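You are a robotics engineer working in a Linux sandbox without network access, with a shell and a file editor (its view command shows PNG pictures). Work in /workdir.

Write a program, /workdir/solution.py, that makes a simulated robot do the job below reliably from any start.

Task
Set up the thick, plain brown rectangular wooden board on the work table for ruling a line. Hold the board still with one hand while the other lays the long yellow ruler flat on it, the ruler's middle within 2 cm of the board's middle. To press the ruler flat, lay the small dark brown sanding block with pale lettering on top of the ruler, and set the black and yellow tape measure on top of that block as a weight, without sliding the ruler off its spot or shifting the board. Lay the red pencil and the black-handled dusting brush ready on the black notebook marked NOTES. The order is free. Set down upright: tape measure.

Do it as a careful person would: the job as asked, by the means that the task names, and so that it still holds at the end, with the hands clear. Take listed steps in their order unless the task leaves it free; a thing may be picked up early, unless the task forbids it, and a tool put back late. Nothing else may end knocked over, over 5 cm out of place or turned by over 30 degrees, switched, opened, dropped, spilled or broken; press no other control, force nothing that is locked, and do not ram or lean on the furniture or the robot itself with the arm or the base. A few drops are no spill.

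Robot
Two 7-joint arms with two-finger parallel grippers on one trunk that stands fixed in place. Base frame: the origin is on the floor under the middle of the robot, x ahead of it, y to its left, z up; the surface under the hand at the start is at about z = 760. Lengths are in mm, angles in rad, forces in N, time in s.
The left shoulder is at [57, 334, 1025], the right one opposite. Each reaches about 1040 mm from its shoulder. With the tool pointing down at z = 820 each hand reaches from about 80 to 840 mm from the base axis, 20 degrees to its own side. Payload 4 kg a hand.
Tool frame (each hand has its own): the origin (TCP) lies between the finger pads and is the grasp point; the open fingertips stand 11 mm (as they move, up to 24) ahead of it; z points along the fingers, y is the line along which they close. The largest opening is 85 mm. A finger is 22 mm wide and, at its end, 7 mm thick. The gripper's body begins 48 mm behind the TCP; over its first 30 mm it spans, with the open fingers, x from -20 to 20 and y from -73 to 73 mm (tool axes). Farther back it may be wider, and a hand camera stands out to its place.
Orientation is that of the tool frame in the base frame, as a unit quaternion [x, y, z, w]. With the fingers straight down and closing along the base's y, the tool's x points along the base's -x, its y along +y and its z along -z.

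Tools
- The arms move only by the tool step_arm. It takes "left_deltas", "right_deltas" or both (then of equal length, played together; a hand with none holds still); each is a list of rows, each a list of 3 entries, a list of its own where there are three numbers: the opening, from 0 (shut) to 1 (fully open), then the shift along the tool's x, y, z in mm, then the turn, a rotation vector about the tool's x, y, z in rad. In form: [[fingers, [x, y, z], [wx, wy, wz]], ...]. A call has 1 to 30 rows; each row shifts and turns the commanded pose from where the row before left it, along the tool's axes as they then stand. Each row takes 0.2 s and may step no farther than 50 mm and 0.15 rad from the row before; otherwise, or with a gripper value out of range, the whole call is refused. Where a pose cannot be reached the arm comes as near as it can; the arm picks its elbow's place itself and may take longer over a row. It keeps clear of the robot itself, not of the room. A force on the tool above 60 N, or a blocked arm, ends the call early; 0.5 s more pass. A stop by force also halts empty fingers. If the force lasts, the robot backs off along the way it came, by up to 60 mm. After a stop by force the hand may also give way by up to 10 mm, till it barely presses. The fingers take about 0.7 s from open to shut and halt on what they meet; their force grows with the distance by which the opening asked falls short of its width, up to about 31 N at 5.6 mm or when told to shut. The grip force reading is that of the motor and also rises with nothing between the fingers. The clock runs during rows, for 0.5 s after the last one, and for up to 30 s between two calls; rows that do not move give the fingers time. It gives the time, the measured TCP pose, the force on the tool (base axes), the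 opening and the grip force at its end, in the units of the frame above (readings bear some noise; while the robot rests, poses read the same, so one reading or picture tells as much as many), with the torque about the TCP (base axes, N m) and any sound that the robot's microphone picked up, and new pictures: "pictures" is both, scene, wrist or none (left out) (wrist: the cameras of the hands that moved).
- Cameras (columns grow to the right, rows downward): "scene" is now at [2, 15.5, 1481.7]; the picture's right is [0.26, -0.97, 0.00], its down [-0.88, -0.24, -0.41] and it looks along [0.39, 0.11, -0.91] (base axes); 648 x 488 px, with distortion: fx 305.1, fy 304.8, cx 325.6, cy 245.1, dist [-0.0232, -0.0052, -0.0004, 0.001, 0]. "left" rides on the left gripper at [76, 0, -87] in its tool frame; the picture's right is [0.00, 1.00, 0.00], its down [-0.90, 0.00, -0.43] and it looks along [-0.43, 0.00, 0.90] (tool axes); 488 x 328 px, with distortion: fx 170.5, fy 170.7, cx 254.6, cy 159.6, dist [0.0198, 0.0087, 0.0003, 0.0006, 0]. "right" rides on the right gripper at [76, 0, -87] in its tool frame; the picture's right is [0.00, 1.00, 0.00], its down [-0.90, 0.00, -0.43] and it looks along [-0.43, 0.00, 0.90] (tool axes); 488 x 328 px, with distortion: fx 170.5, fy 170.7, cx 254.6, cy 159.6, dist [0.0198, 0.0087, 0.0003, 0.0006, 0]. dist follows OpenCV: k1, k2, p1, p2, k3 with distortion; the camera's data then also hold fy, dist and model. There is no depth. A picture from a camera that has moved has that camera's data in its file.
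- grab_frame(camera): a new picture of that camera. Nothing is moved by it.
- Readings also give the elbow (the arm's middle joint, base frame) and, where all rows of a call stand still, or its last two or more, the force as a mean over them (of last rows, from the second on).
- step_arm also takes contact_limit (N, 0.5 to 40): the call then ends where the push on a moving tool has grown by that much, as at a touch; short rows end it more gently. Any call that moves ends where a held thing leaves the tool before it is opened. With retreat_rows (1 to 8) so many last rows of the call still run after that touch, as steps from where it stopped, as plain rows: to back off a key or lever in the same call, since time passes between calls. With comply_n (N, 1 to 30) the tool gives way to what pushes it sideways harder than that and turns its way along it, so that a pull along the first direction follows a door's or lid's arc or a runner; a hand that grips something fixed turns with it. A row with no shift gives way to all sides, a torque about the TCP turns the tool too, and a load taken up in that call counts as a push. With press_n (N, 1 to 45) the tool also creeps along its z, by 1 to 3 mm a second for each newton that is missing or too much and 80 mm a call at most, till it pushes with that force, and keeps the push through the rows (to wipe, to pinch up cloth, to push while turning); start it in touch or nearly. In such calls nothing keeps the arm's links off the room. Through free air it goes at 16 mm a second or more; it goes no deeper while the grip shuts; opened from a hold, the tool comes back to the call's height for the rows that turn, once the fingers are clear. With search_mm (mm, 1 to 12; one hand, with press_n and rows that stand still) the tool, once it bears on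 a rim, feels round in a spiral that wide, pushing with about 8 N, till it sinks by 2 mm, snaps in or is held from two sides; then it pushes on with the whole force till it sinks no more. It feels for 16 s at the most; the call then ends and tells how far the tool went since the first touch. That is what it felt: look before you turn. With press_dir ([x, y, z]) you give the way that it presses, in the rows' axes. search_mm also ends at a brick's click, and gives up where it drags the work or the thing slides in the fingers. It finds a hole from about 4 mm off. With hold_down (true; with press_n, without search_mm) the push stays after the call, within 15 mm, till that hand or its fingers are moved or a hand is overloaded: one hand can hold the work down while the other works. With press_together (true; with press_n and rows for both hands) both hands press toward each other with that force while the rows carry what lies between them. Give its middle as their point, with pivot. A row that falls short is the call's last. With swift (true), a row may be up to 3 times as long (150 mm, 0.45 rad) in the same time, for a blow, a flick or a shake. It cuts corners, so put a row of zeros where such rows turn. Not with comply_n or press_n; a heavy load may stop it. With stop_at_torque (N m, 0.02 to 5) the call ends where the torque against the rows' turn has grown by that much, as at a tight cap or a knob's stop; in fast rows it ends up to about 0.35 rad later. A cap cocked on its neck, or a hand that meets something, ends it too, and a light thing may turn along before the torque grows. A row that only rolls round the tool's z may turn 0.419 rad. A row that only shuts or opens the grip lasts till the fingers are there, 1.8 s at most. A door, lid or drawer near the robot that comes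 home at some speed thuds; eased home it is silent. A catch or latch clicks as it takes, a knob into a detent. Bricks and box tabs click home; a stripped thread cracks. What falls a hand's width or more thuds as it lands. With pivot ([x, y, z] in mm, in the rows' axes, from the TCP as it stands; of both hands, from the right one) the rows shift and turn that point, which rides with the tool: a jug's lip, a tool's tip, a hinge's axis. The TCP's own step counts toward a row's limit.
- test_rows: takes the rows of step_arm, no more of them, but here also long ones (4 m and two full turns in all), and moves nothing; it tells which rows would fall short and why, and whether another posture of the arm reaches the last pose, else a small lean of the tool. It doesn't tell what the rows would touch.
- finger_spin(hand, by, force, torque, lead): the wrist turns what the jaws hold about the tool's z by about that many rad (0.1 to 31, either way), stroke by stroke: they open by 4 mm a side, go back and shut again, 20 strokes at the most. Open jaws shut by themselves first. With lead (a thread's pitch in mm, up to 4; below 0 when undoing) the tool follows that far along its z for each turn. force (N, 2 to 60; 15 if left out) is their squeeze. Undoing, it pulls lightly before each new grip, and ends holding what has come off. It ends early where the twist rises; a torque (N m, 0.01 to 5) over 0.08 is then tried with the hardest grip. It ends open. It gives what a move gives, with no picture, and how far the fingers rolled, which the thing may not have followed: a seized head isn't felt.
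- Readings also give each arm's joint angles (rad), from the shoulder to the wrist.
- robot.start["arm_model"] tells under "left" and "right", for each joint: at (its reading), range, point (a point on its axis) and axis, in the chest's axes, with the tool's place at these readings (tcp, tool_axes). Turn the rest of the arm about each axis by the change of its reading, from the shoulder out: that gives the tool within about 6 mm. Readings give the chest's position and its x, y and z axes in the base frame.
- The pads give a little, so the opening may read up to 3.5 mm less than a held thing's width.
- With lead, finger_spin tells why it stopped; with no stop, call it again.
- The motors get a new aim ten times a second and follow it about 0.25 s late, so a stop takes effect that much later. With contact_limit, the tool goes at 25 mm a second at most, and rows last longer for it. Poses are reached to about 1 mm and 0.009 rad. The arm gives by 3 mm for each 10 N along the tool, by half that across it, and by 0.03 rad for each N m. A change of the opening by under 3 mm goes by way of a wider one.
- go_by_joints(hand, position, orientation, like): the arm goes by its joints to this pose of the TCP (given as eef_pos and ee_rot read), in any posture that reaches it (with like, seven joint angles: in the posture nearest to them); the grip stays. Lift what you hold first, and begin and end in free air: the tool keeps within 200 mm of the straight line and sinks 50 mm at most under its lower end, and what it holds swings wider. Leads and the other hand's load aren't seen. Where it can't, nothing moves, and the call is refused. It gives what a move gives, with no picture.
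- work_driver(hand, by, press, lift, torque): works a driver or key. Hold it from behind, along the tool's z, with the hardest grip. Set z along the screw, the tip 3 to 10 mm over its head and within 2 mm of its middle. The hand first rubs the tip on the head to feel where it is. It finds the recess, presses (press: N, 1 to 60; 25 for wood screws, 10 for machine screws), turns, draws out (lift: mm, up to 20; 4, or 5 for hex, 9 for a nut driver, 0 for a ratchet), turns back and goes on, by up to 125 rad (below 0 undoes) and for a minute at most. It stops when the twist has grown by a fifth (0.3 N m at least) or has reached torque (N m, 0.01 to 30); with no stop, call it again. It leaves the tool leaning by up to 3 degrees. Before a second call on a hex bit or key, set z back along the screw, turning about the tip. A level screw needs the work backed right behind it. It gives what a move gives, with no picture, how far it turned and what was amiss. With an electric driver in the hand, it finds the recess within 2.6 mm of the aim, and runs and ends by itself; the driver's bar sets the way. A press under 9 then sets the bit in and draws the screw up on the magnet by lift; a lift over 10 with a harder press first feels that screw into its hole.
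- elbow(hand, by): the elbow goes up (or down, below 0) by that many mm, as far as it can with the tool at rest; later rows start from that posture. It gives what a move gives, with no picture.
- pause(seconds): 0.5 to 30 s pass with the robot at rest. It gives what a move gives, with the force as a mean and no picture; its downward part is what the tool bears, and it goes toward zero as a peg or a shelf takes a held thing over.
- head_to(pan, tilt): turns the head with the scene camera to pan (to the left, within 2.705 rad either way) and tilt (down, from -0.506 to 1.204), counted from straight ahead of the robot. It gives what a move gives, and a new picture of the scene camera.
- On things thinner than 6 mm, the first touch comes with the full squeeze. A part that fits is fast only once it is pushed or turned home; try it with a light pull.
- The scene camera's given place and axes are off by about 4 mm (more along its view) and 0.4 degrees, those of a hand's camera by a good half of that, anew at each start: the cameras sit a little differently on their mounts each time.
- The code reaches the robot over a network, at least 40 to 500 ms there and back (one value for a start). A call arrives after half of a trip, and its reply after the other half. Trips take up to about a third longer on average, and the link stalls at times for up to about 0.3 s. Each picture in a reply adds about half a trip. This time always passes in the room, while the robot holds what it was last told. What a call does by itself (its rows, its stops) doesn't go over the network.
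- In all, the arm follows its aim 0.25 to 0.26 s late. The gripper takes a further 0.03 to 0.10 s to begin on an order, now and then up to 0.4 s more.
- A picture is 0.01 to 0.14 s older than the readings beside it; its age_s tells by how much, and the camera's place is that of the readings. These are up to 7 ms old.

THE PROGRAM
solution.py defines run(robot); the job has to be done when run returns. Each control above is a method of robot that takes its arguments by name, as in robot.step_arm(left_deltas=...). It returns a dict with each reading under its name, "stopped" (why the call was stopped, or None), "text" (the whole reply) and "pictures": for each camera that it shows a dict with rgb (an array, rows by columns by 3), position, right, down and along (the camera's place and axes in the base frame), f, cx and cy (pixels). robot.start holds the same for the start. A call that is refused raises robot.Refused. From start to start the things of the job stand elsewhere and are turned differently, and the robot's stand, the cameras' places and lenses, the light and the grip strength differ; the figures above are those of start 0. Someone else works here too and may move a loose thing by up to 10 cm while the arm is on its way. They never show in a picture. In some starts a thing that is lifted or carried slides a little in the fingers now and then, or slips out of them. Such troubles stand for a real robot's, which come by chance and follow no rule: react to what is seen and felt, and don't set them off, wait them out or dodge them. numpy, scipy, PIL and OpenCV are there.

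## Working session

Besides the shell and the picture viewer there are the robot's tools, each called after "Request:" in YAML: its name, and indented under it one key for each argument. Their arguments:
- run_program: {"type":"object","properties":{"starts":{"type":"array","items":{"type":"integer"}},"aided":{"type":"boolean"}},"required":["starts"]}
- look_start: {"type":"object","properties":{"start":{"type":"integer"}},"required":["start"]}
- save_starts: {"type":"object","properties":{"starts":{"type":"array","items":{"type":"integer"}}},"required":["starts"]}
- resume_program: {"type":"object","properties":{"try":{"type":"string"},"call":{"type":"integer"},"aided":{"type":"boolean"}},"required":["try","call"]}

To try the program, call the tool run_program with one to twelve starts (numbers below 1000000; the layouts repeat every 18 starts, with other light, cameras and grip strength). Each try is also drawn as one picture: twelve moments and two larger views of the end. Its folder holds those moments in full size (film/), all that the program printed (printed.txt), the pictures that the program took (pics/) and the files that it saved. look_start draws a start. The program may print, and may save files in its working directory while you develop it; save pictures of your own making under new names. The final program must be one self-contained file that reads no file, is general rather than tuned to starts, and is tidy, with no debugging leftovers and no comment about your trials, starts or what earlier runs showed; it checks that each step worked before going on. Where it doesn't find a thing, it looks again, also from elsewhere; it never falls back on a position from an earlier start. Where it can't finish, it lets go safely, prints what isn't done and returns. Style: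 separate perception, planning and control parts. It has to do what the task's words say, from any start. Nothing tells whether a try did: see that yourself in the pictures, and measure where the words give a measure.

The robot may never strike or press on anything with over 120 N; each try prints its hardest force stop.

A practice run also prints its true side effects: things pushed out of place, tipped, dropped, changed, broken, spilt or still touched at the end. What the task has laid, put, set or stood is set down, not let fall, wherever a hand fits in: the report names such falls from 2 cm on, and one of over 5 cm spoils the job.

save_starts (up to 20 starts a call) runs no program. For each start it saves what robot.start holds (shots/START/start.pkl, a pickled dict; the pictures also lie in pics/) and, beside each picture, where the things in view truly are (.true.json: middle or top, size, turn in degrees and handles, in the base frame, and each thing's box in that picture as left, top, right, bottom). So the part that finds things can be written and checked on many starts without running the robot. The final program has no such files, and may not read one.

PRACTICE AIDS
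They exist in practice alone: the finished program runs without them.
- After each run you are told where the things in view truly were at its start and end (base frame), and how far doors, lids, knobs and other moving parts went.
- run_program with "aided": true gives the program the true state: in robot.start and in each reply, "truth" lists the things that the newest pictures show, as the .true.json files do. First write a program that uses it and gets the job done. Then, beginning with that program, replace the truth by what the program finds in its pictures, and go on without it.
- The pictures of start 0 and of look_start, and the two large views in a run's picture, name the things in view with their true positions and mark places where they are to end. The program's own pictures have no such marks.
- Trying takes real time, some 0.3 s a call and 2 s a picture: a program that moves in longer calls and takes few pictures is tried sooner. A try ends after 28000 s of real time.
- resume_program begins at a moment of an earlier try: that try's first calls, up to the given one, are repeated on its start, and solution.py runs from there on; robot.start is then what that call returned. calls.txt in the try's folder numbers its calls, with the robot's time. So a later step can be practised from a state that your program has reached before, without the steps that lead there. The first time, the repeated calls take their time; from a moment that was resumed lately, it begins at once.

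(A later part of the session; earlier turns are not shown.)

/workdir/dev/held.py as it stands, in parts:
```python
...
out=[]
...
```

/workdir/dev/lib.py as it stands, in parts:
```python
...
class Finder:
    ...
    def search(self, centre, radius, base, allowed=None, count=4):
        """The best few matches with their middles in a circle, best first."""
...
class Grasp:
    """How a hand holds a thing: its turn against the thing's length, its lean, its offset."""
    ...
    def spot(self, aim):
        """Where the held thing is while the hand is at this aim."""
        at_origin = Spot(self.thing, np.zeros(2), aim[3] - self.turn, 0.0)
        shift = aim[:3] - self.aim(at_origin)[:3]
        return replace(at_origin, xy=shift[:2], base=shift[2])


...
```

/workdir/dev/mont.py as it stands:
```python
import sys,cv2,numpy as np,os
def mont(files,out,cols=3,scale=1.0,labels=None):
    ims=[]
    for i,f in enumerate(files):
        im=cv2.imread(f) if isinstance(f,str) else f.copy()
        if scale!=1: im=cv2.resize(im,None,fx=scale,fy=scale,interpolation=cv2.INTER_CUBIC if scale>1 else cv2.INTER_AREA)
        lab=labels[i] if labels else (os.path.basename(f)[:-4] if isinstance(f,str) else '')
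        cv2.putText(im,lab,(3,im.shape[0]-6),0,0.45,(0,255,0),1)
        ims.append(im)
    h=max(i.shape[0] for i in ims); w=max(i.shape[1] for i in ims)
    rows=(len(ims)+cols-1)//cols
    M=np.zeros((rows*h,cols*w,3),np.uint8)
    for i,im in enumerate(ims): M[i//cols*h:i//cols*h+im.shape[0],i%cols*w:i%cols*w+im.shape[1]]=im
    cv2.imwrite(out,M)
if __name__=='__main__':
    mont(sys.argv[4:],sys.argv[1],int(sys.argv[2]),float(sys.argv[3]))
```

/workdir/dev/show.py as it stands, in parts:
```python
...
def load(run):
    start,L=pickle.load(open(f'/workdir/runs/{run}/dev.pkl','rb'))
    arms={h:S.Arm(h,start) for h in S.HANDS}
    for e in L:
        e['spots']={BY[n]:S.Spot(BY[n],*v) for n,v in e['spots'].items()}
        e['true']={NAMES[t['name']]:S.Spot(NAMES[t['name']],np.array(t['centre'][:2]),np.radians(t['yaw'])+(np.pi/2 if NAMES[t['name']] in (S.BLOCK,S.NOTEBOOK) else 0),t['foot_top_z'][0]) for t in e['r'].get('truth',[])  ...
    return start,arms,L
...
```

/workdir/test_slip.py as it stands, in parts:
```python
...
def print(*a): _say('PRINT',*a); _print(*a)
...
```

```bash
cd /workdir; cut -c1-170 runs/039_start312/log.txt | sed -n 8,95p
```

```text
[  15.9 #6]   any  dustin [657. 158.] 346 z760 sc 0.97 seen 1.00 fit 0.97 ERR [9.4 3.9] 1 dz 1 tilt 1
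[  15.9 #6] PLAN tape measure 5.0 right [3.14 0.   0.   0.  ] to [ 536. -237.] 315 760.0 hold None
[  36.5 #8] pic 1 right
[  36.5 #8]   near tape m [337. 239.] 318 z760 sc 0.98 seen 1.00 fit 0.98 ERR [7.1 0.4] -1 dz 0 tilt 1
[  39.1 #10] pic 2 right
[  39.1 #10]   near tape m [336. 240.] 314 z760 sc 0.99 seen 1.00 fit 0.99 ERR [5.9 1.1] -5 dz 0 tilt 1
[  45.0 #12] fingers right 0 -> 32.1 41.4
[  45.0 #12] path 575 top 68
[  47.3 #13] STOP step_arm stopped in row 8 (right hand): the held thing left the tool; the commanded pose is now the measured one
[  47.3 #13] MISSED right [-158.7   391.74   53.59   -0.01    0.     -0.  ] [ 0.73  0.86 -0.53  1.24  0.44  1.15 -2.08]
[  48.7 #14] fingers right 58 -> 58.2 0.0
[  48.7 #14] PRINT Setback: the tape measure slipped out of the fingers.
[  50.0 #15] FIND tape measure
[  50.9 #17] pic 3 right
[  50.9 #17]   near tape m [335. 235.] 315 z760 sc 0.97 seen 1.00 fit 0.97 ERR [ 7.4 -1. ] 1 dz 0 tilt 1
[  50.9 #17] PLAN tape measure 4.0 right [3.14 0.   0.   0.  ] to [ 535. -245.] 315 760.0 hold None
[  57.1 #19] pic 4 right
[  57.1 #19]   near tape m [335. 236.] 317 z760 sc 0.97 seen 1.00 fit 0.97 ERR [ 6.7 -0.4] 3 dz 0 tilt 1
[  59.8 #21] pic 5 right
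[  59.8 #21]   near tape m [335. 238.] 311 z760 sc 0.99 seen 1.00 fit 0.99 ERR [5.2 0.5] -3 dz 0 tilt 1
[  65.7 #23] fingers right 0 -> 31.9 40.8
[  65.7 #23] path 580 top 68
[  71.6 #24] MISSED right [ 4.67  9.34 27.39  0.01 -0.01 -0.02] [-0.17  0.73 -0.58  1.66  0.48  0.87 -1.37]
[  71.6 #24] PRINT Setback: the right hand did not get through.
[  71.6 #24] PUT_ASIDE
[  71.6 #24] path 70 top 13
[  73.2 #25] STOP step_arm stopped in row 3 (right hand): the force on the tool passed its limit at 60 N (the readings are from after the stop); the commanded pose is now
[  73.2 #25] MISSED right [-35.7   35.4   19.99   0.01  -0.    -0.02] [-0.17  0.74 -0.56  1.65  0.48  0.87 -1.36]
[  75.3 #27] fingers right 48 -> 48.5 0.1
[  78.1 #29] FIND tape measure
[  79.4 #31] pic 6 right
[  79.4 #31]   near tape m [ 544. -238.] 312 z760 sc 0.95 seen 1.00 fit 0.95 ERR [7.3 0.8] -3 dz 0 tilt 1
[  87.0 #32] PLAN ruler 2.4 left [3.14 0.24 0.   0.  ] to [319.  94.] 12 790.0 hold [244.4   26.08 814.84   5.76   0.     0.45]
[  93.2 #34] pic 7 right
[  93.2 #34]   near board [298. -15.] 137 z760 sc 0.83 seen 0.90 fit 0.89 ERR [-4.7  1. ] -1 dz 0 tilt 0
[  93.2 #34] PRINT Setback: the board has moved.
[ 101.6 #35] PLAN ruler 3.4 left [0.  0.4 0.  0. ] to [298. -15.] 137 790.0 hold [199.83   7.94 816.58   0.     0.45   0.  ]
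[ 109.9 #38] pic 8 right
[ 109.9 #38]   near board [298. -18.] 137 z760 sc 0.86 seen 1.00 fit 0.86 ERR [-2.7 -1.2] -1 dz 0 tilt 0
[ 116.6 #41] touch right -0.4 [-0.18  0.6   0.   -0.    0.01]
[ 118.8 #42] bearing 10.1
[ 123.7 #44] pic 9 left
[ 123.7 #44]   near board [302. -18.] 138 z760 sc 0.82 seen 0.91 fit 0.87 ERR [0.3 1.8] -0 dz 0 tilt 0
[ 127.9 #46] pic 10 left
[ 127.9 #46]   near ruler [354. 556.] 90 z760 sc 0.96 seen 0.93 fit 1.02 ERR [-0.5  2.6] -0 dz 0 tilt 0
[ 130.6 #48] pic 11 left
[ 130.6 #48]   near ruler [424. 531.] 90 z760 sc 0.71 seen 0.50 fit 1.13 ERR [28.7  1.3] 1 dz 0 tilt 0
[ 130.6 #48] PRINT Setback: the ruler has moved.
[ 139.9 #51] FIND ruler
[ 150.1 #55] pic 12 left
[ 150.1 #55]   near ruler [422. 559.] 89 z760 sc 0.78 seen 0.93 fit 0.81 ERR [ 1.1 -0.9] -0 dz 0 tilt 0
[ 154.5 #56] PLAN ruler 3.4 left [0.   0.32 0.   0.  ] to [302. -18.] 138 790.0 hold [203.79   4.11 814.84   4.71   0.     0.45]
[ 160.0 #58] pic 13 right
[ 160.0 #58]   near board [301. -16.] 137 z760 sc 0.91 seen 1.00 fit 0.91 ERR [-2.5  2.1] -1 dz 0 tilt 0
[ 167.2 #61] touch right -1.6 [-0.03 -0.68 -0.01  0.    0.  ]
[ 169.4 #62] bearing 7.8
[ 173.4 #64] pic 14 left
[ 173.4 #64]   near board [303. -18.] 138 z760 sc 0.84 seen 0.91 fit 0.89 ERR [0.9 2.1] -0 dz 0 tilt 0
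[ 177.6 #66] pic 15 left
[ 177.6 #66]   near ruler [426. 561.] 88 z760 sc 0.96 seen 0.93 fit 1.02 ERR [-0.6  2.9] -1 dz 0 tilt 0
[ 179.7 #68] pic 16 left
[ 179.7 #68]   near ruler [426. 561.] 88 z760 sc 0.84 seen 0.76 fit 1.02 ERR [-0.6  2.9] -1 dz 0 tilt 0
[ 185.1 #70] touch left 0.0 [-0.91  0.32  0.   -0.   -0.  ]
[ 186.9 #72] fingers left 0 -> 34.0 40.6
[ 186.9 #72] path 715 top 45
[ 191.6 #73] STOP step_arm stopped in row 19 (left hand): the held thing left the tool; the commanded pose is now the measured one
[ 191.6 #73] MISSED left [ 62.47 390.86 -27.82  -0.7    0.    -0.  ] [-0.62  1.02 -1.28  2.22  1.26  1.35  0.  ]
[ 192.7 #74] fingers left 44 -> 43.6 0.0
[ 192.7 #74] PRINT Setback: the ruler slipped out of the fingers.
[ 201.4 #77] FIND ruler
[ 209.3 #80] pic 17 left
[ 209.3 #80]   near ruler [384. 437.] 98 z760 sc 0.79 seen 0.78 fit 0.93 ERR [-0.3 -1. ] 0 dz 0 tilt 0
[ 215.8 #81] PLAN ruler 2.7 left [ 0.   -0.16  0.    0.  ] to [303. -18.] 138 790.0 hold [ 333.32 -117.34  816.18    1.57    0.6     0.  ]
[ 220.8 #83] pic 18 right
[ 220.8 #83]   near board [301. -21.] 137 z760 sc 0.87 seen 1.00 fit 0.87 ERR [ 1.5 -1.4] -1 dz 0 tilt 0
[ 228.5 #86] touch right -0.3 [ 0.69 -1.92 -0.   -0.   -0.  ]
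[ 230.7 #87] bearing 9.4
[ 235.6 #89] pic 19 left
[ 235.6 #89]   near board [303. -17.] 138 z760 sc 0.85 seen 0.92 fit 0.90 ERR [-0.3  2.6] 0 dz 0 tilt 0
[ 239.8 #91] pic 20 left
[ 239.8 #91]   near ruler [387. 438.] 98 z760 sc 0.99 seen 1.00 fit 0.99 ERR [-0.8  2.1] -0 dz 0 tilt 0
[ 242.5 #93] pic 21 left
[ 242.5 #93]   near ruler [387. 438.] 98 z760 sc 0.74 seen 0.59 fit 1.04 ERR [-0.8  2.1] -0 dz 0 tilt 0
[ 247.5 #95] touch left -0.2 [-0.04 -0.07 -0.    0.    0.  ]
[ 249.4 #97] fingers left 0 -> 34.1 40.5
[ 249.4 #97] path 560 top 45
[ 259.3 #99] bearing 10.3
[ 263.7 #101] touch left 0.2 [-0.63  0.51  0.    0.    0.  ]
```

```bash
cd /workdir; for s in 308 309 310 311 313; do echo == $s; awk '/TEST drop/{f=1} f' runs/039_start$s/log.txt | grep -E "sandin|touch|PLAN|PRINT" | cut -c1-150 | head -9; done
```

```text
== 308
[ 138.8 #56] PRINT TEST drop at 8 from the edge, local [-108.  -54.], turn -32, height 54
[ 143.7 #60] PRINT Setback: the sanding block slipped out of the fingers.
[ 145.1 #61] FIND sanding block
[ 146.6 #63]   near sandin [399. -41.] 64 z760 sc 0.70 seen 0.82 fit 0.77 ERR [-2.9 -5.2] 22 dz 0 tilt 40
[ 148.8 #65]   near sandin [396. -39.] 49 z760 sc 0.79 seen 0.78 fit 0.93 ERR [-4.2 -2.1] 7 dz 0 tilt 40
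[ 156.8 #68] touch right 20.1 [ 0.08  0.31 -0.    0.    0.  ]
[ 163.4 #70] FIND sanding block
[ 165.8 #72]   near sandin [432. -41.] 14 z760 sc 0.91 seen 0.93 fit 0.96 ERR [ 0.  -0.8] 0 dz 0 tilt 0
[ 167.8 #74]   near sandin [434. -41.] 14 z760 sc 0.93 seen 0.93 fit 0.98 ERR [ 2.1 -1.8] -0 dz 0 tilt 0
== 309
[ 300.6 #102] PRINT TEST drop at 14 from the edge, local [ -4. -74.], turn 1, height 52
[ 307.1 #106] PRINT Setback: the sanding block slipped out of the fingers.
[ 308.9 #107] FIND sanding block
[ 310.8 #109]   near sandin [285.  11.] -357 z760 sc 0.48 seen 0.56 fit 0.51 ERR [  4.9 -27.6] -1 dz 0 tilt 90
[ 318.0 #112]   any  sandin [ 770. -434.] 155 z760 sc 0.63 seen 1.00 fit 0.63 ERR [-447.6  450.8] -29 dz 0 tilt 90
[ 324.0 #114]   near sandin [ 622. -445.] 40 z760 sc 0.52 seen 0.69 fit 0.56 ERR [-299.5  450.9] 36 dz 0 tilt 90
[ 330.2 #117]   any  sandin [1205.   80.] 88 z760 sc 0.64 seen 1.00 fit 0.64 ERR [-917.4  -31.7] 84 dz 0 tilt 90
[ 337.7 #119]   near sandin [1209.   91.] 87 z760 sc 0.65 seen 1.00 fit 0.65 ERR [-922.6  -42.6] 83 dz 0 tilt 90
[ 346.5 #122]   any  sandin [1186.  -58.] 89 z760 sc 0.62 seen 1.00 fit 0.62 ERR [-889.4  104.1] 85 dz 0 tilt 90
== 310
[ 158.5 #56] PRINT TEST drop at 0 from the edge, local [ 22. -60.], turn -0, height 54
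[ 164.9 #60] PRINT Setback: the sanding block slipped out of the fingers.
[ 166.6 #61] FIND sanding block
[ 168.6 #63]   near sandin [302. 119.] 9 z760 sc 0.58 seen 0.38 fit 0.87 ERR [ 0.5 15.9] 2 dz 0 tilt 90
[ 175.7 #66]   any  sandin [1000.   65.] 93 z760 sc 0.74 seen 1.00 fit 0.74 ERR [ 687.5 -122.2] 86 dz 0 tilt 90
[ 183.3 #68]   near sandin [938. -64.] 55 z760 sc 0.55 seen 0.89 fit 0.57 ERR [ 610.  -242.9] 48 dz 0 tilt 90
[ 191.0 #71]   any  sandin [1213.   -1.] 91 z760 sc 0.67 seen 1.00 fit 0.67 ERR [ 890.5 -214.2] 84 dz 0 tilt 90
[ 197.9 #73]   near sandin [1200.  -24.] 90 z760 sc 0.74 seen 1.00 fit 0.74 ERR [ 875.3 -235.1] 83 dz 0 tilt 90
[ 197.9 #73] PRINT Setback: there is no way to move the sanding block.
== 311
[ 188.9 #73] PRINT TEST drop at 9 from the edge, local [-13. -69.], turn 1, height 52
[ 193.8 #77] PRINT Setback: the sanding block slipped out of the fingers.
[ 195.2 #78] FIND sanding block
[ 196.9 #80]   near sandin [329.  76.] 6 z760 sc 0.73 seen 0.71 fit 0.88 ERR [-2.6  1.4] -2 dz 0 tilt 34
[ 199.8 #82]   near sandin [329.  76.] -354 z760 sc 0.70 seen 0.62 fit 0.92 ERR [-2.6  1.4] -2 dz 0 tilt 34
[ 206.6 #85] touch right 24.6 [-0.15 -1.44  0.    0.    0.  ]
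[ 213.3 #87] FIND sanding block
[ 215.8 #89]   near sandin [339.  39.] 9 z760 sc 0.86 seen 1.00 fit 0.86 ERR [ 0.  -0.5] 0 dz 0 tilt 0
[ 218.3 #91]   near sandin [340.  38.] 10 z760 sc 0.93 seen 1.00 fit 0.93 ERR [ 1.2 -1. ] 1 dz 0 tilt 0
== 313
[ 215.1 #88] PRINT TEST drop at 16 from the edge, local [-90. -76.], turn -34, height 51
[ 220.4 #92] PRINT Setback: the sanding block slipped out of the fingers.
[ 221.9 #93] FIND sanding block
[ 223.5 #95]   near sandin [416. -24.] 69 z760 sc 0.77 seen 0.90 fit 0.82 ERR [-3.2  1.8] 3 dz 0 tilt 31
[ 226.0 #97]   near sandin [416. -19.] 66 z760 sc 0.83 seen 0.89 fit 0.90 ERR [1.2 3.9] 0 dz 0 tilt 31
[ 238.6 #101] touch right -0.4 [ 0.5  -0.54 -0.   -0.    0.  ]
[ 245.5 #103] FIND sanding block
[ 248.0 #105]   near sandin [463. -11.] 59 z760 sc 0.97 seen 1.00 fit 0.97 ERR [2. 4.] 1 dz 0 tilt 0
[ 248.0 #105] PLAN sanding block 0.1 right [3.14 0.   0.   0.  ] to [325.  79.] 435 793.0 hold None
```

```bash
cd /workdir; ls runs/039_start312/film | head -20; sed -n 20,32p runs/039_start312/calls.txt; python3 dev/show.py 039_start312 0 5 6 7
```

```text
00_0s.png
01_16s.png
02_64s.png
03_93s.png
04_138s.png
05_180s.png
06_264s.png
07_329s.png
08_415s.png
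09_444s.png
10_484s.png
11_498s.png
20 56.0 s test_rows
21 57.1 s step_arm
22 57.2 s grab_frame
23 59.8 s step_arm
24 59.8 s grab_frame
25 64.5 s step_arm
26 65.7 s step_arm
27 71.6 s step_arm
28 73.2 s step_arm
29 74.3 s step_arm
30 75.3 s step_arm
31 76.7 s step_arm
32 78.1 s step_arm
```

View /workdir/view/a.png

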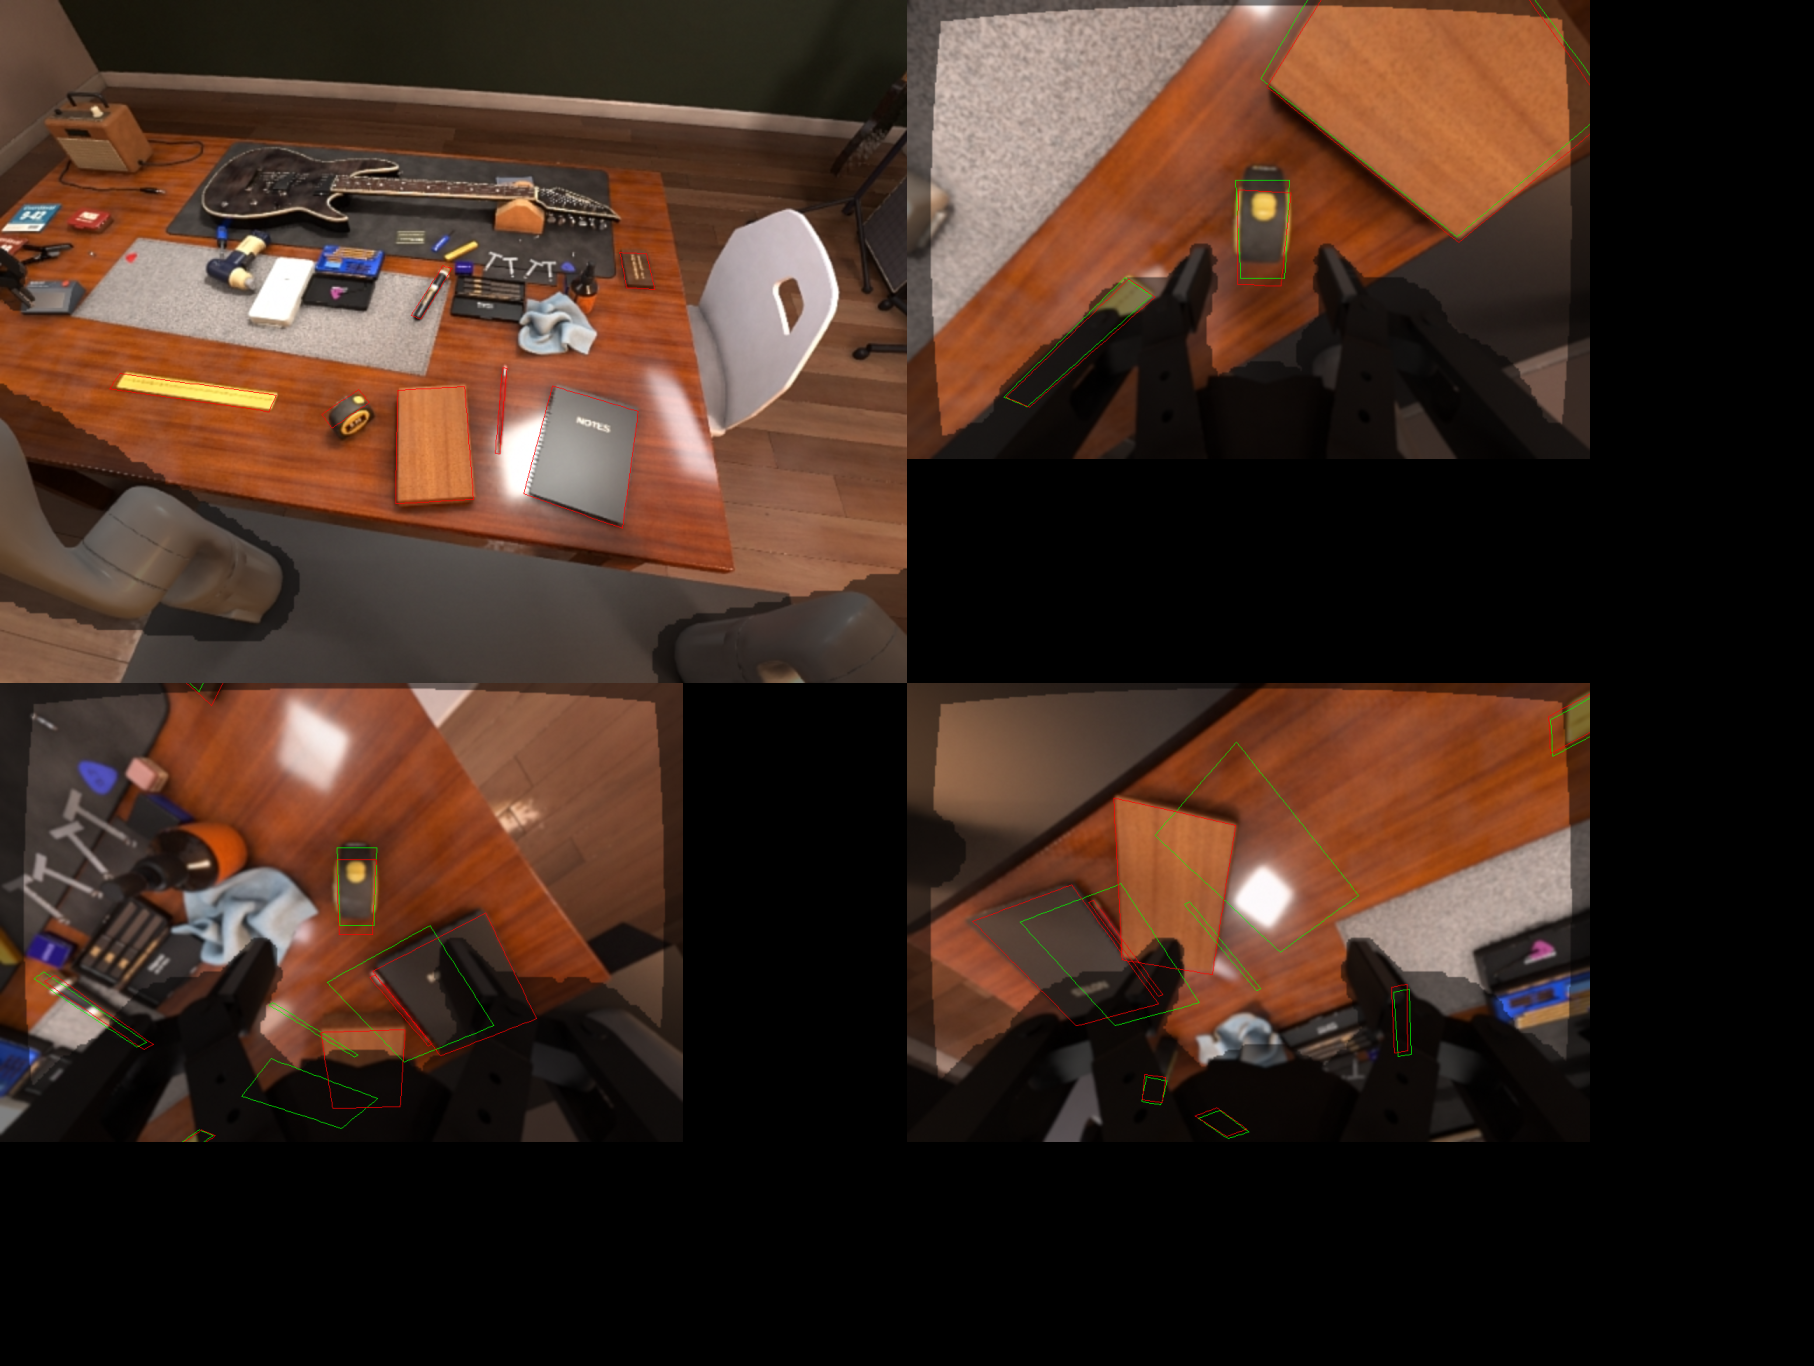

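```bash
cd /workdir; python3 - <<'E'
import glob,re
n=0
for f in sorted(glob.glob('runs/*/log.txt')):
    cur=None; ev=[]
    L=open(f).read().split('\n')
    for i,l in enumerate(L):
        m=re.search(r'PLAN (\w+)',l)
        if m: cur=m.group(1); tested=False
        if 'TEST' in l or 'DROP' in l: tested=True
        if cur=='tape' and not tested:
            if ' path ' in l: n+=1; top=l.split('path')[1]
            m=re.search(r'inhand \[(.*)\] (\S+) tilt (\S+)',l)
            if m and (float(m.group(2))<-5 or int(m.group(3))>6): ev.append(f'slid {m.group(2)} tilt {m.group(3)} [{top}]')
            m=re.search(r'stopped in row (\d+).*left the tool',l)
            if m: ev.append(f'left row {m.group(1)} [{top}]')
            if 'MISSED' in l and 'STOP' not in L[i-1]: ev.append('MISSED '+l.split('MISSED')[1][:40])
    if ev: print(f.split('/')[1],ev)
print(n)
E
grep -l "tape measure slipped" runs/*/printed.txt | wc -l; cat dev/ev_held.py | head -30; cat dev/held.py | head -30
```

```text
020_start15 ['slid -15.7 tilt 1 [ 270 top 63]']
021_start106 ['slid -20.0 tilt 1 [ 515 top 63]']
026_start202 ['left row 16 [ 455 top 87]']
026_start205 ['slid -27.5 tilt 0 [ 415 top 73]']
026_start208 ['slid -28.4 tilt 0 [ 440 top 73]']
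032_start215 ['slid -26.8 tilt 1 [ 30 top 73]']
034_start1001 ['slid -12.2 tilt 0 [ 490 top 73]']
035_start1006 ['slid -12.7 tilt 1 [ 605 top 73]']
038_start304 ['slid -1.3 tilt 106 [ 480 top 84]']
039_start312 ['left row 8 [ 575 top 68]', 'MISSED  right [ 4.67  9.34 27.39  0.01 -0.01 -0']
111
8
import sys,pickle; sys.path[:0]=['/workdir/dev']
import lib as S, show, numpy as np
from dataclasses import replace
from scipy.spatial.transform import Rotation as R
np.set_printoptions(suppress=True,linewidth=220,precision=2)
D=pickle.load(open('/tmp/held.pkl','rb'))
for o in D:
    e=o['e']; h=e['held']; r=e['r']; hand=h['hand']
    ax=R.from_quat(r[hand+'_ee_rot']).as_matrix()
    hd,ro,ti=R.from_matrix(ax*[-1,1,-1]).as_euler('ZXY')
    aim=np.array([*r[hand+'_eef_pos'],hd,-ti,ro])
    g=S.Grasp(**{**h,'thing':S.TAPE}); s=g.spot(aim)
    v=S.View(r['pictures'][hand],np.array([[0,0,0,1.]]))
    f=S.Finder(v,S.TAPE); parts=S.tape_parts(2.5)[:5]
    al=np.arange(-24,25,3.0); poses=np.array([[*s.to_base([a,0]),s.yaw] for a in al])
    out=[]
    for dz in np.arange(5,-36,-5):
        sc,seen=f.judge(poses,s.base+dz,parts); out.append((sc.max(),al[sc.argmax()]))
    out=np.array(out)
    print(f"{o['name']:16}",round(h['turn']),'true',s.to_local(o['true'][0])[0].round(),round(o['true'][2]-s.base),out[:,0],out[out[:,0].argmax(),1])
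"""held.py globs...: collects the pictures of a held tape measure into /tmp/held.pkl and draws them."""
import sys,glob,pickle,os; sys.path[:0]=['/workdir/dev']
import show, lib as S, numpy as np, cv2
from scipy.spatial.transform import Rotation as R
out=[]
for d in sorted(sum([glob.glob('/workdir/runs/'+g) for g in sys.argv[1:]],[])):
    if not os.path.exists(d+'/dev.pkl'): continue
    try: start,arms,L=show.load(os.path.basename(d))
    except Exception as ex: continue
    for i,e in enumerate(L):
        h=e.get('held')
        if h and h['thing']=='tape measure' and e['camera']==h['hand'] and S.TAPE in e['true']:
            r={k:v for k,v in e['r'].items() if k not in('pictures','arm_model')}; r['pictures']={e['camera']:e['r']['pictures'][e['camera']]}
            out.append(dict(name=f'{os.path.basename(d)}:{i}',e={**e,'r':r,'spots':{},'true':{}},arms=arms,true=(e['true'][S.TAPE].xy,e['true'][S.TAPE].yaw,e['true'][S.TAPE].base)))
pickle.dump(out,open('/tmp/held.pkl','wb')); print(len(out))
from mont import mont
ims=[]
for o in out[-24:]:
    im=o['e']['r']['pictures'][o['e']['camera']]['rgb'][100:328,175:335,::-1].copy(); h=o['e']['held']
    cv2.putText(im,f"{h['turn']:.0f} {h['tilt']:.1f}",(2,12),0,0.45,(255,255,255)); ims.append(im)
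mont(ims,'/workdir/view/a.png',8,1)
```

```bash
cd /workdir; timeout 550 python3 dev/held.py '02*' '03*' && python3 - <<'E'
import sys,pickle; sys.path[:0]=['/workdir/dev']
import lib as S, numpy as np, cv2
from mont import mont
from scipy.spatial.transform import Rotation as R
D=pickle.load(open('/tmp/held.pkl','rb')); out=[]
for o in D:
    e=o['e']; h=e['held']; r=e['r']; hand=h['hand']
    ax=R.from_quat(r[hand+'_ee_rot']).as_matrix()
    hd,ro,ti=R.from_matrix(ax*[-1,1,-1]).as_euler('ZXY')
    g=S.Grasp(**{**h,'thing':S.TAPE,'slid':0}); s=g.spot(np.array([*r[hand+'_eef_pos'],hd,-ti,ro]))
    dz=o['true'][2]-s.base
    im=r['pictures'][hand]['rgb'][100:328,175:335,::-1].copy()
    cv2.putText(im,f"{h['turn']:.0f} {h['tilt']:.1f} dz{dz:.0f} w{r[hand+'_width']:.1f}",(2,12),0,0.4,(255,255,255)); out.append((dz,im))
out.sort(key=lambda o:o[0])
mont([o[1] for o in out[:16]+out[16::8]][:24],'/workdir/view/a.png',8,1)
E
```

```text
49
```

View /workdir/view/a.png

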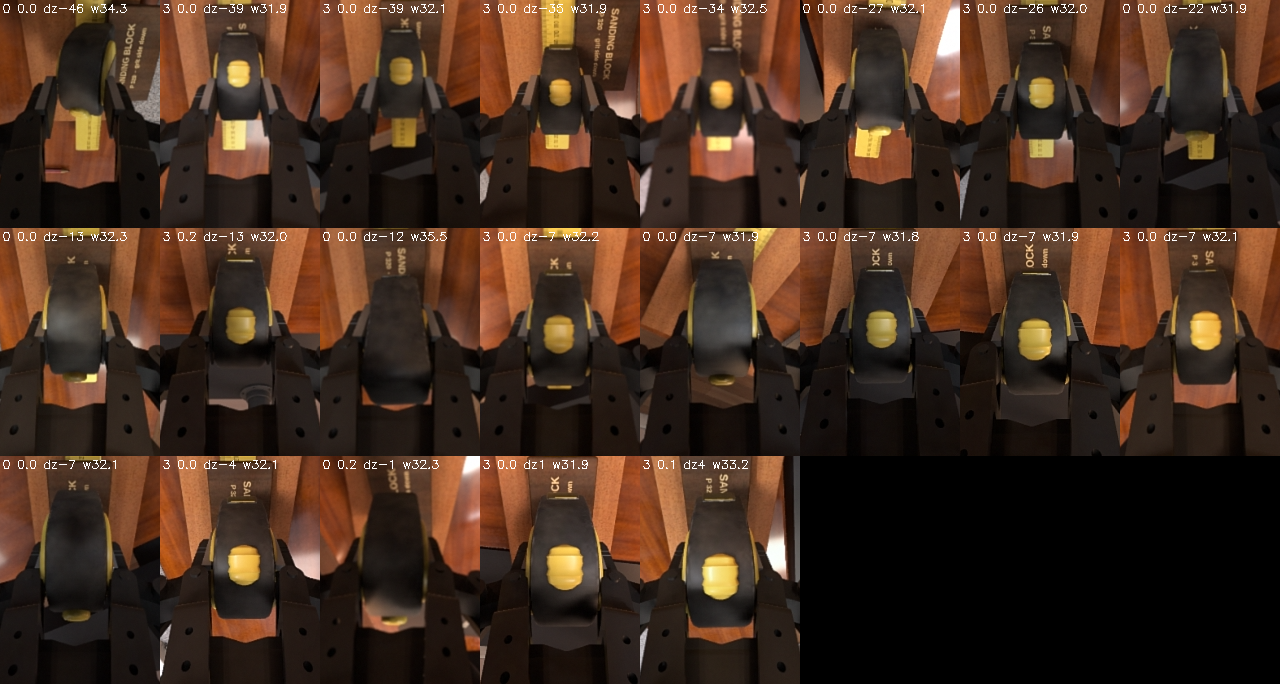

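```bash
cd /workdir; awk '/TEST drop/{f=1} f' runs/039_start311/log.txt | grep -E "sandin|touch|PLAN|PRINT" | grep -v FIND | cut -c1-130 | sed -n 6,36p; python3 dev/show.py 039_start311 0 15 17 21; grep -n "BLOCK: Style\|TAPE: Style" src_v17/p3* src_v21/p3* src_v22/p3*
```

```text
[ 215.8 #89]   near sandin [339.  39.] 9 z760 sc 0.86 seen 1.00 fit 0.86 ERR [ 0.  -0.5] 0 dz 0 tilt 0
[ 218.3 #91]   near sandin [340.  38.] 10 z760 sc 0.93 seen 1.00 fit 0.93 ERR [ 1.2 -1. ] 1 dz 0 tilt 0
[ 230.6 #95] touch right -0.4 [-0.12  0.05  0.   -0.01 -0.  ]
[ 239.8 #99]   near sandin [301.  29.] 10 z760 sc 0.92 seen 1.00 fit 0.92 ERR [ 1.4 -0.1] 1 dz 0 tilt 0
[ 242.4 #101]   near sandin [301.  28.] 10 z760 sc 0.90 seen 1.00 fit 0.90 ERR [ 0.9 -1. ] 1 dz 0 tilt 0
[ 254.9 #105] touch right -0.4 [ 0.27 -0.15  0.01 -0.    0.  ]
[ 264.2 #109]   near sandin [341.  29.] 9 z760 sc 0.85 seen 1.00 fit 0.85 ERR [-1.2 -0.3] 0 dz 0 tilt 0
[ 266.9 #111]   near sandin [343.  29.] 10 z760 sc 0.90 seen 1.00 fit 0.90 ERR [ 1.2 -0.2] 1 dz 0 tilt 0
[ 279.5 #115] touch right -0.6 [ 0.56 -0.1   0.   -0.01 -0.  ]
[ 288.8 #119]   near sandin [301.  30.] 9 z760 sc 0.90 seen 1.00 fit 0.90 ERR [2.7 0.3] 0 dz 0 tilt 0
[ 291.4 #121]   near sandin [300.  28.] 10 z760 sc 0.90 seen 1.00 fit 0.90 ERR [ 1.8 -0.9] 1 dz 0 tilt 0
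[ 303.9 #125] touch right -0.4 [ 0.15 -0.82  0.    0.    0.  ]
[ 313.1 #129]   near sandin [338.  29.] 9 z760 sc 0.83 seen 1.00 fit 0.83 ERR [-0.9 -0.8] -0 dz 0 tilt 0
[ 315.7 #131]   near sandin [340.  29.] 10 z760 sc 0.93 seen 1.00 fit 0.93 ERR [ 0.7 -1. ] 1 dz 0 tilt 0
[ 328.0 #135] touch right -0.3 [-0.73 -0.34  0.    0.    0.  ]
[ 337.2 #139]   near sandin [381.  29.] 8 z760 sc 0.83 seen 1.00 fit 0.83 ERR [-0.4 -0.2] 1 dz 0 tilt 0
[ 346.7 #142]   near sandin [386.  33.] 8 z760 sc 0.99 seen 1.00 fit 0.99 ERR [5.  3.3] 1 dz 0 tilt 0
[ 359.9 #146] touch left -0.5 [0.71 0.08 0.   0.   0.01]
[ 369.1 #150]   near sandin [422.  45.] 8 z760 sc 0.97 seen 1.00 fit 0.97 ERR [1.3 5.6] -0 dz 0 tilt 0
[ 371.7 #152]   near sandin [426.  43.] 8 z760 sc 1.00 seen 1.00 fit 1.00 ERR [4.7 3.1] -0 dz 0 tilt 0
[ 384.3 #156] touch left -0.3 [ 0.89  0.1  -0.   -0.   -0.  ]
[ 397.4 #161]   near sandin [465.  21.] 7 z760 sc 0.85 seen 1.00 fit 0.85 ERR [ 3.1 -9.2] -0 dz 0 tilt 0
[ 412.1 #166]   near sandin [465.  21.] 6 z760 sc 0.86 seen 1.00 fit 0.86 ERR [ 2.7 -9.3] -1 dz 0 tilt 0
[ 416.5 #168]   near sandin [465.  21.] 7 z760 sc 0.86 seen 1.00 fit 0.86 ERR [ 2.8 -9.3] -0 dz 0 tilt 0
[ 416.5 #168] PRINT Not done: the sanding block is not seen to lie on the ruler.
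src_v17/p3_planning.py:28:    BLOCK: Style(60, 79, 1.5, 7, (0, -15, 15, -30, 30), 0.9),
src_v17/p3_planning.py:29:    TAPE: Style(32, 58, 20, 34, (0,), 0.9),
src_v21/p3_planning.py:28:    BLOCK: Style(60, 79, 1.5, 7, (0, -15, 15, -30, 30), 0.9),
src_v21/p3_planning.py:29:    TAPE: Style(32, 58, 20, 34, (0,), 0.9),
src_v22/p3_planning.py:28:    BLOCK: Style(60, 79, 0.8, 7, (0, -15, 15, -30, 30), 0.9, clearance=21),
src_v22/p3_planning.py:29:    TAPE: Style(32, 58, 20, 34, (0,), 0.9, clearance=27),
```

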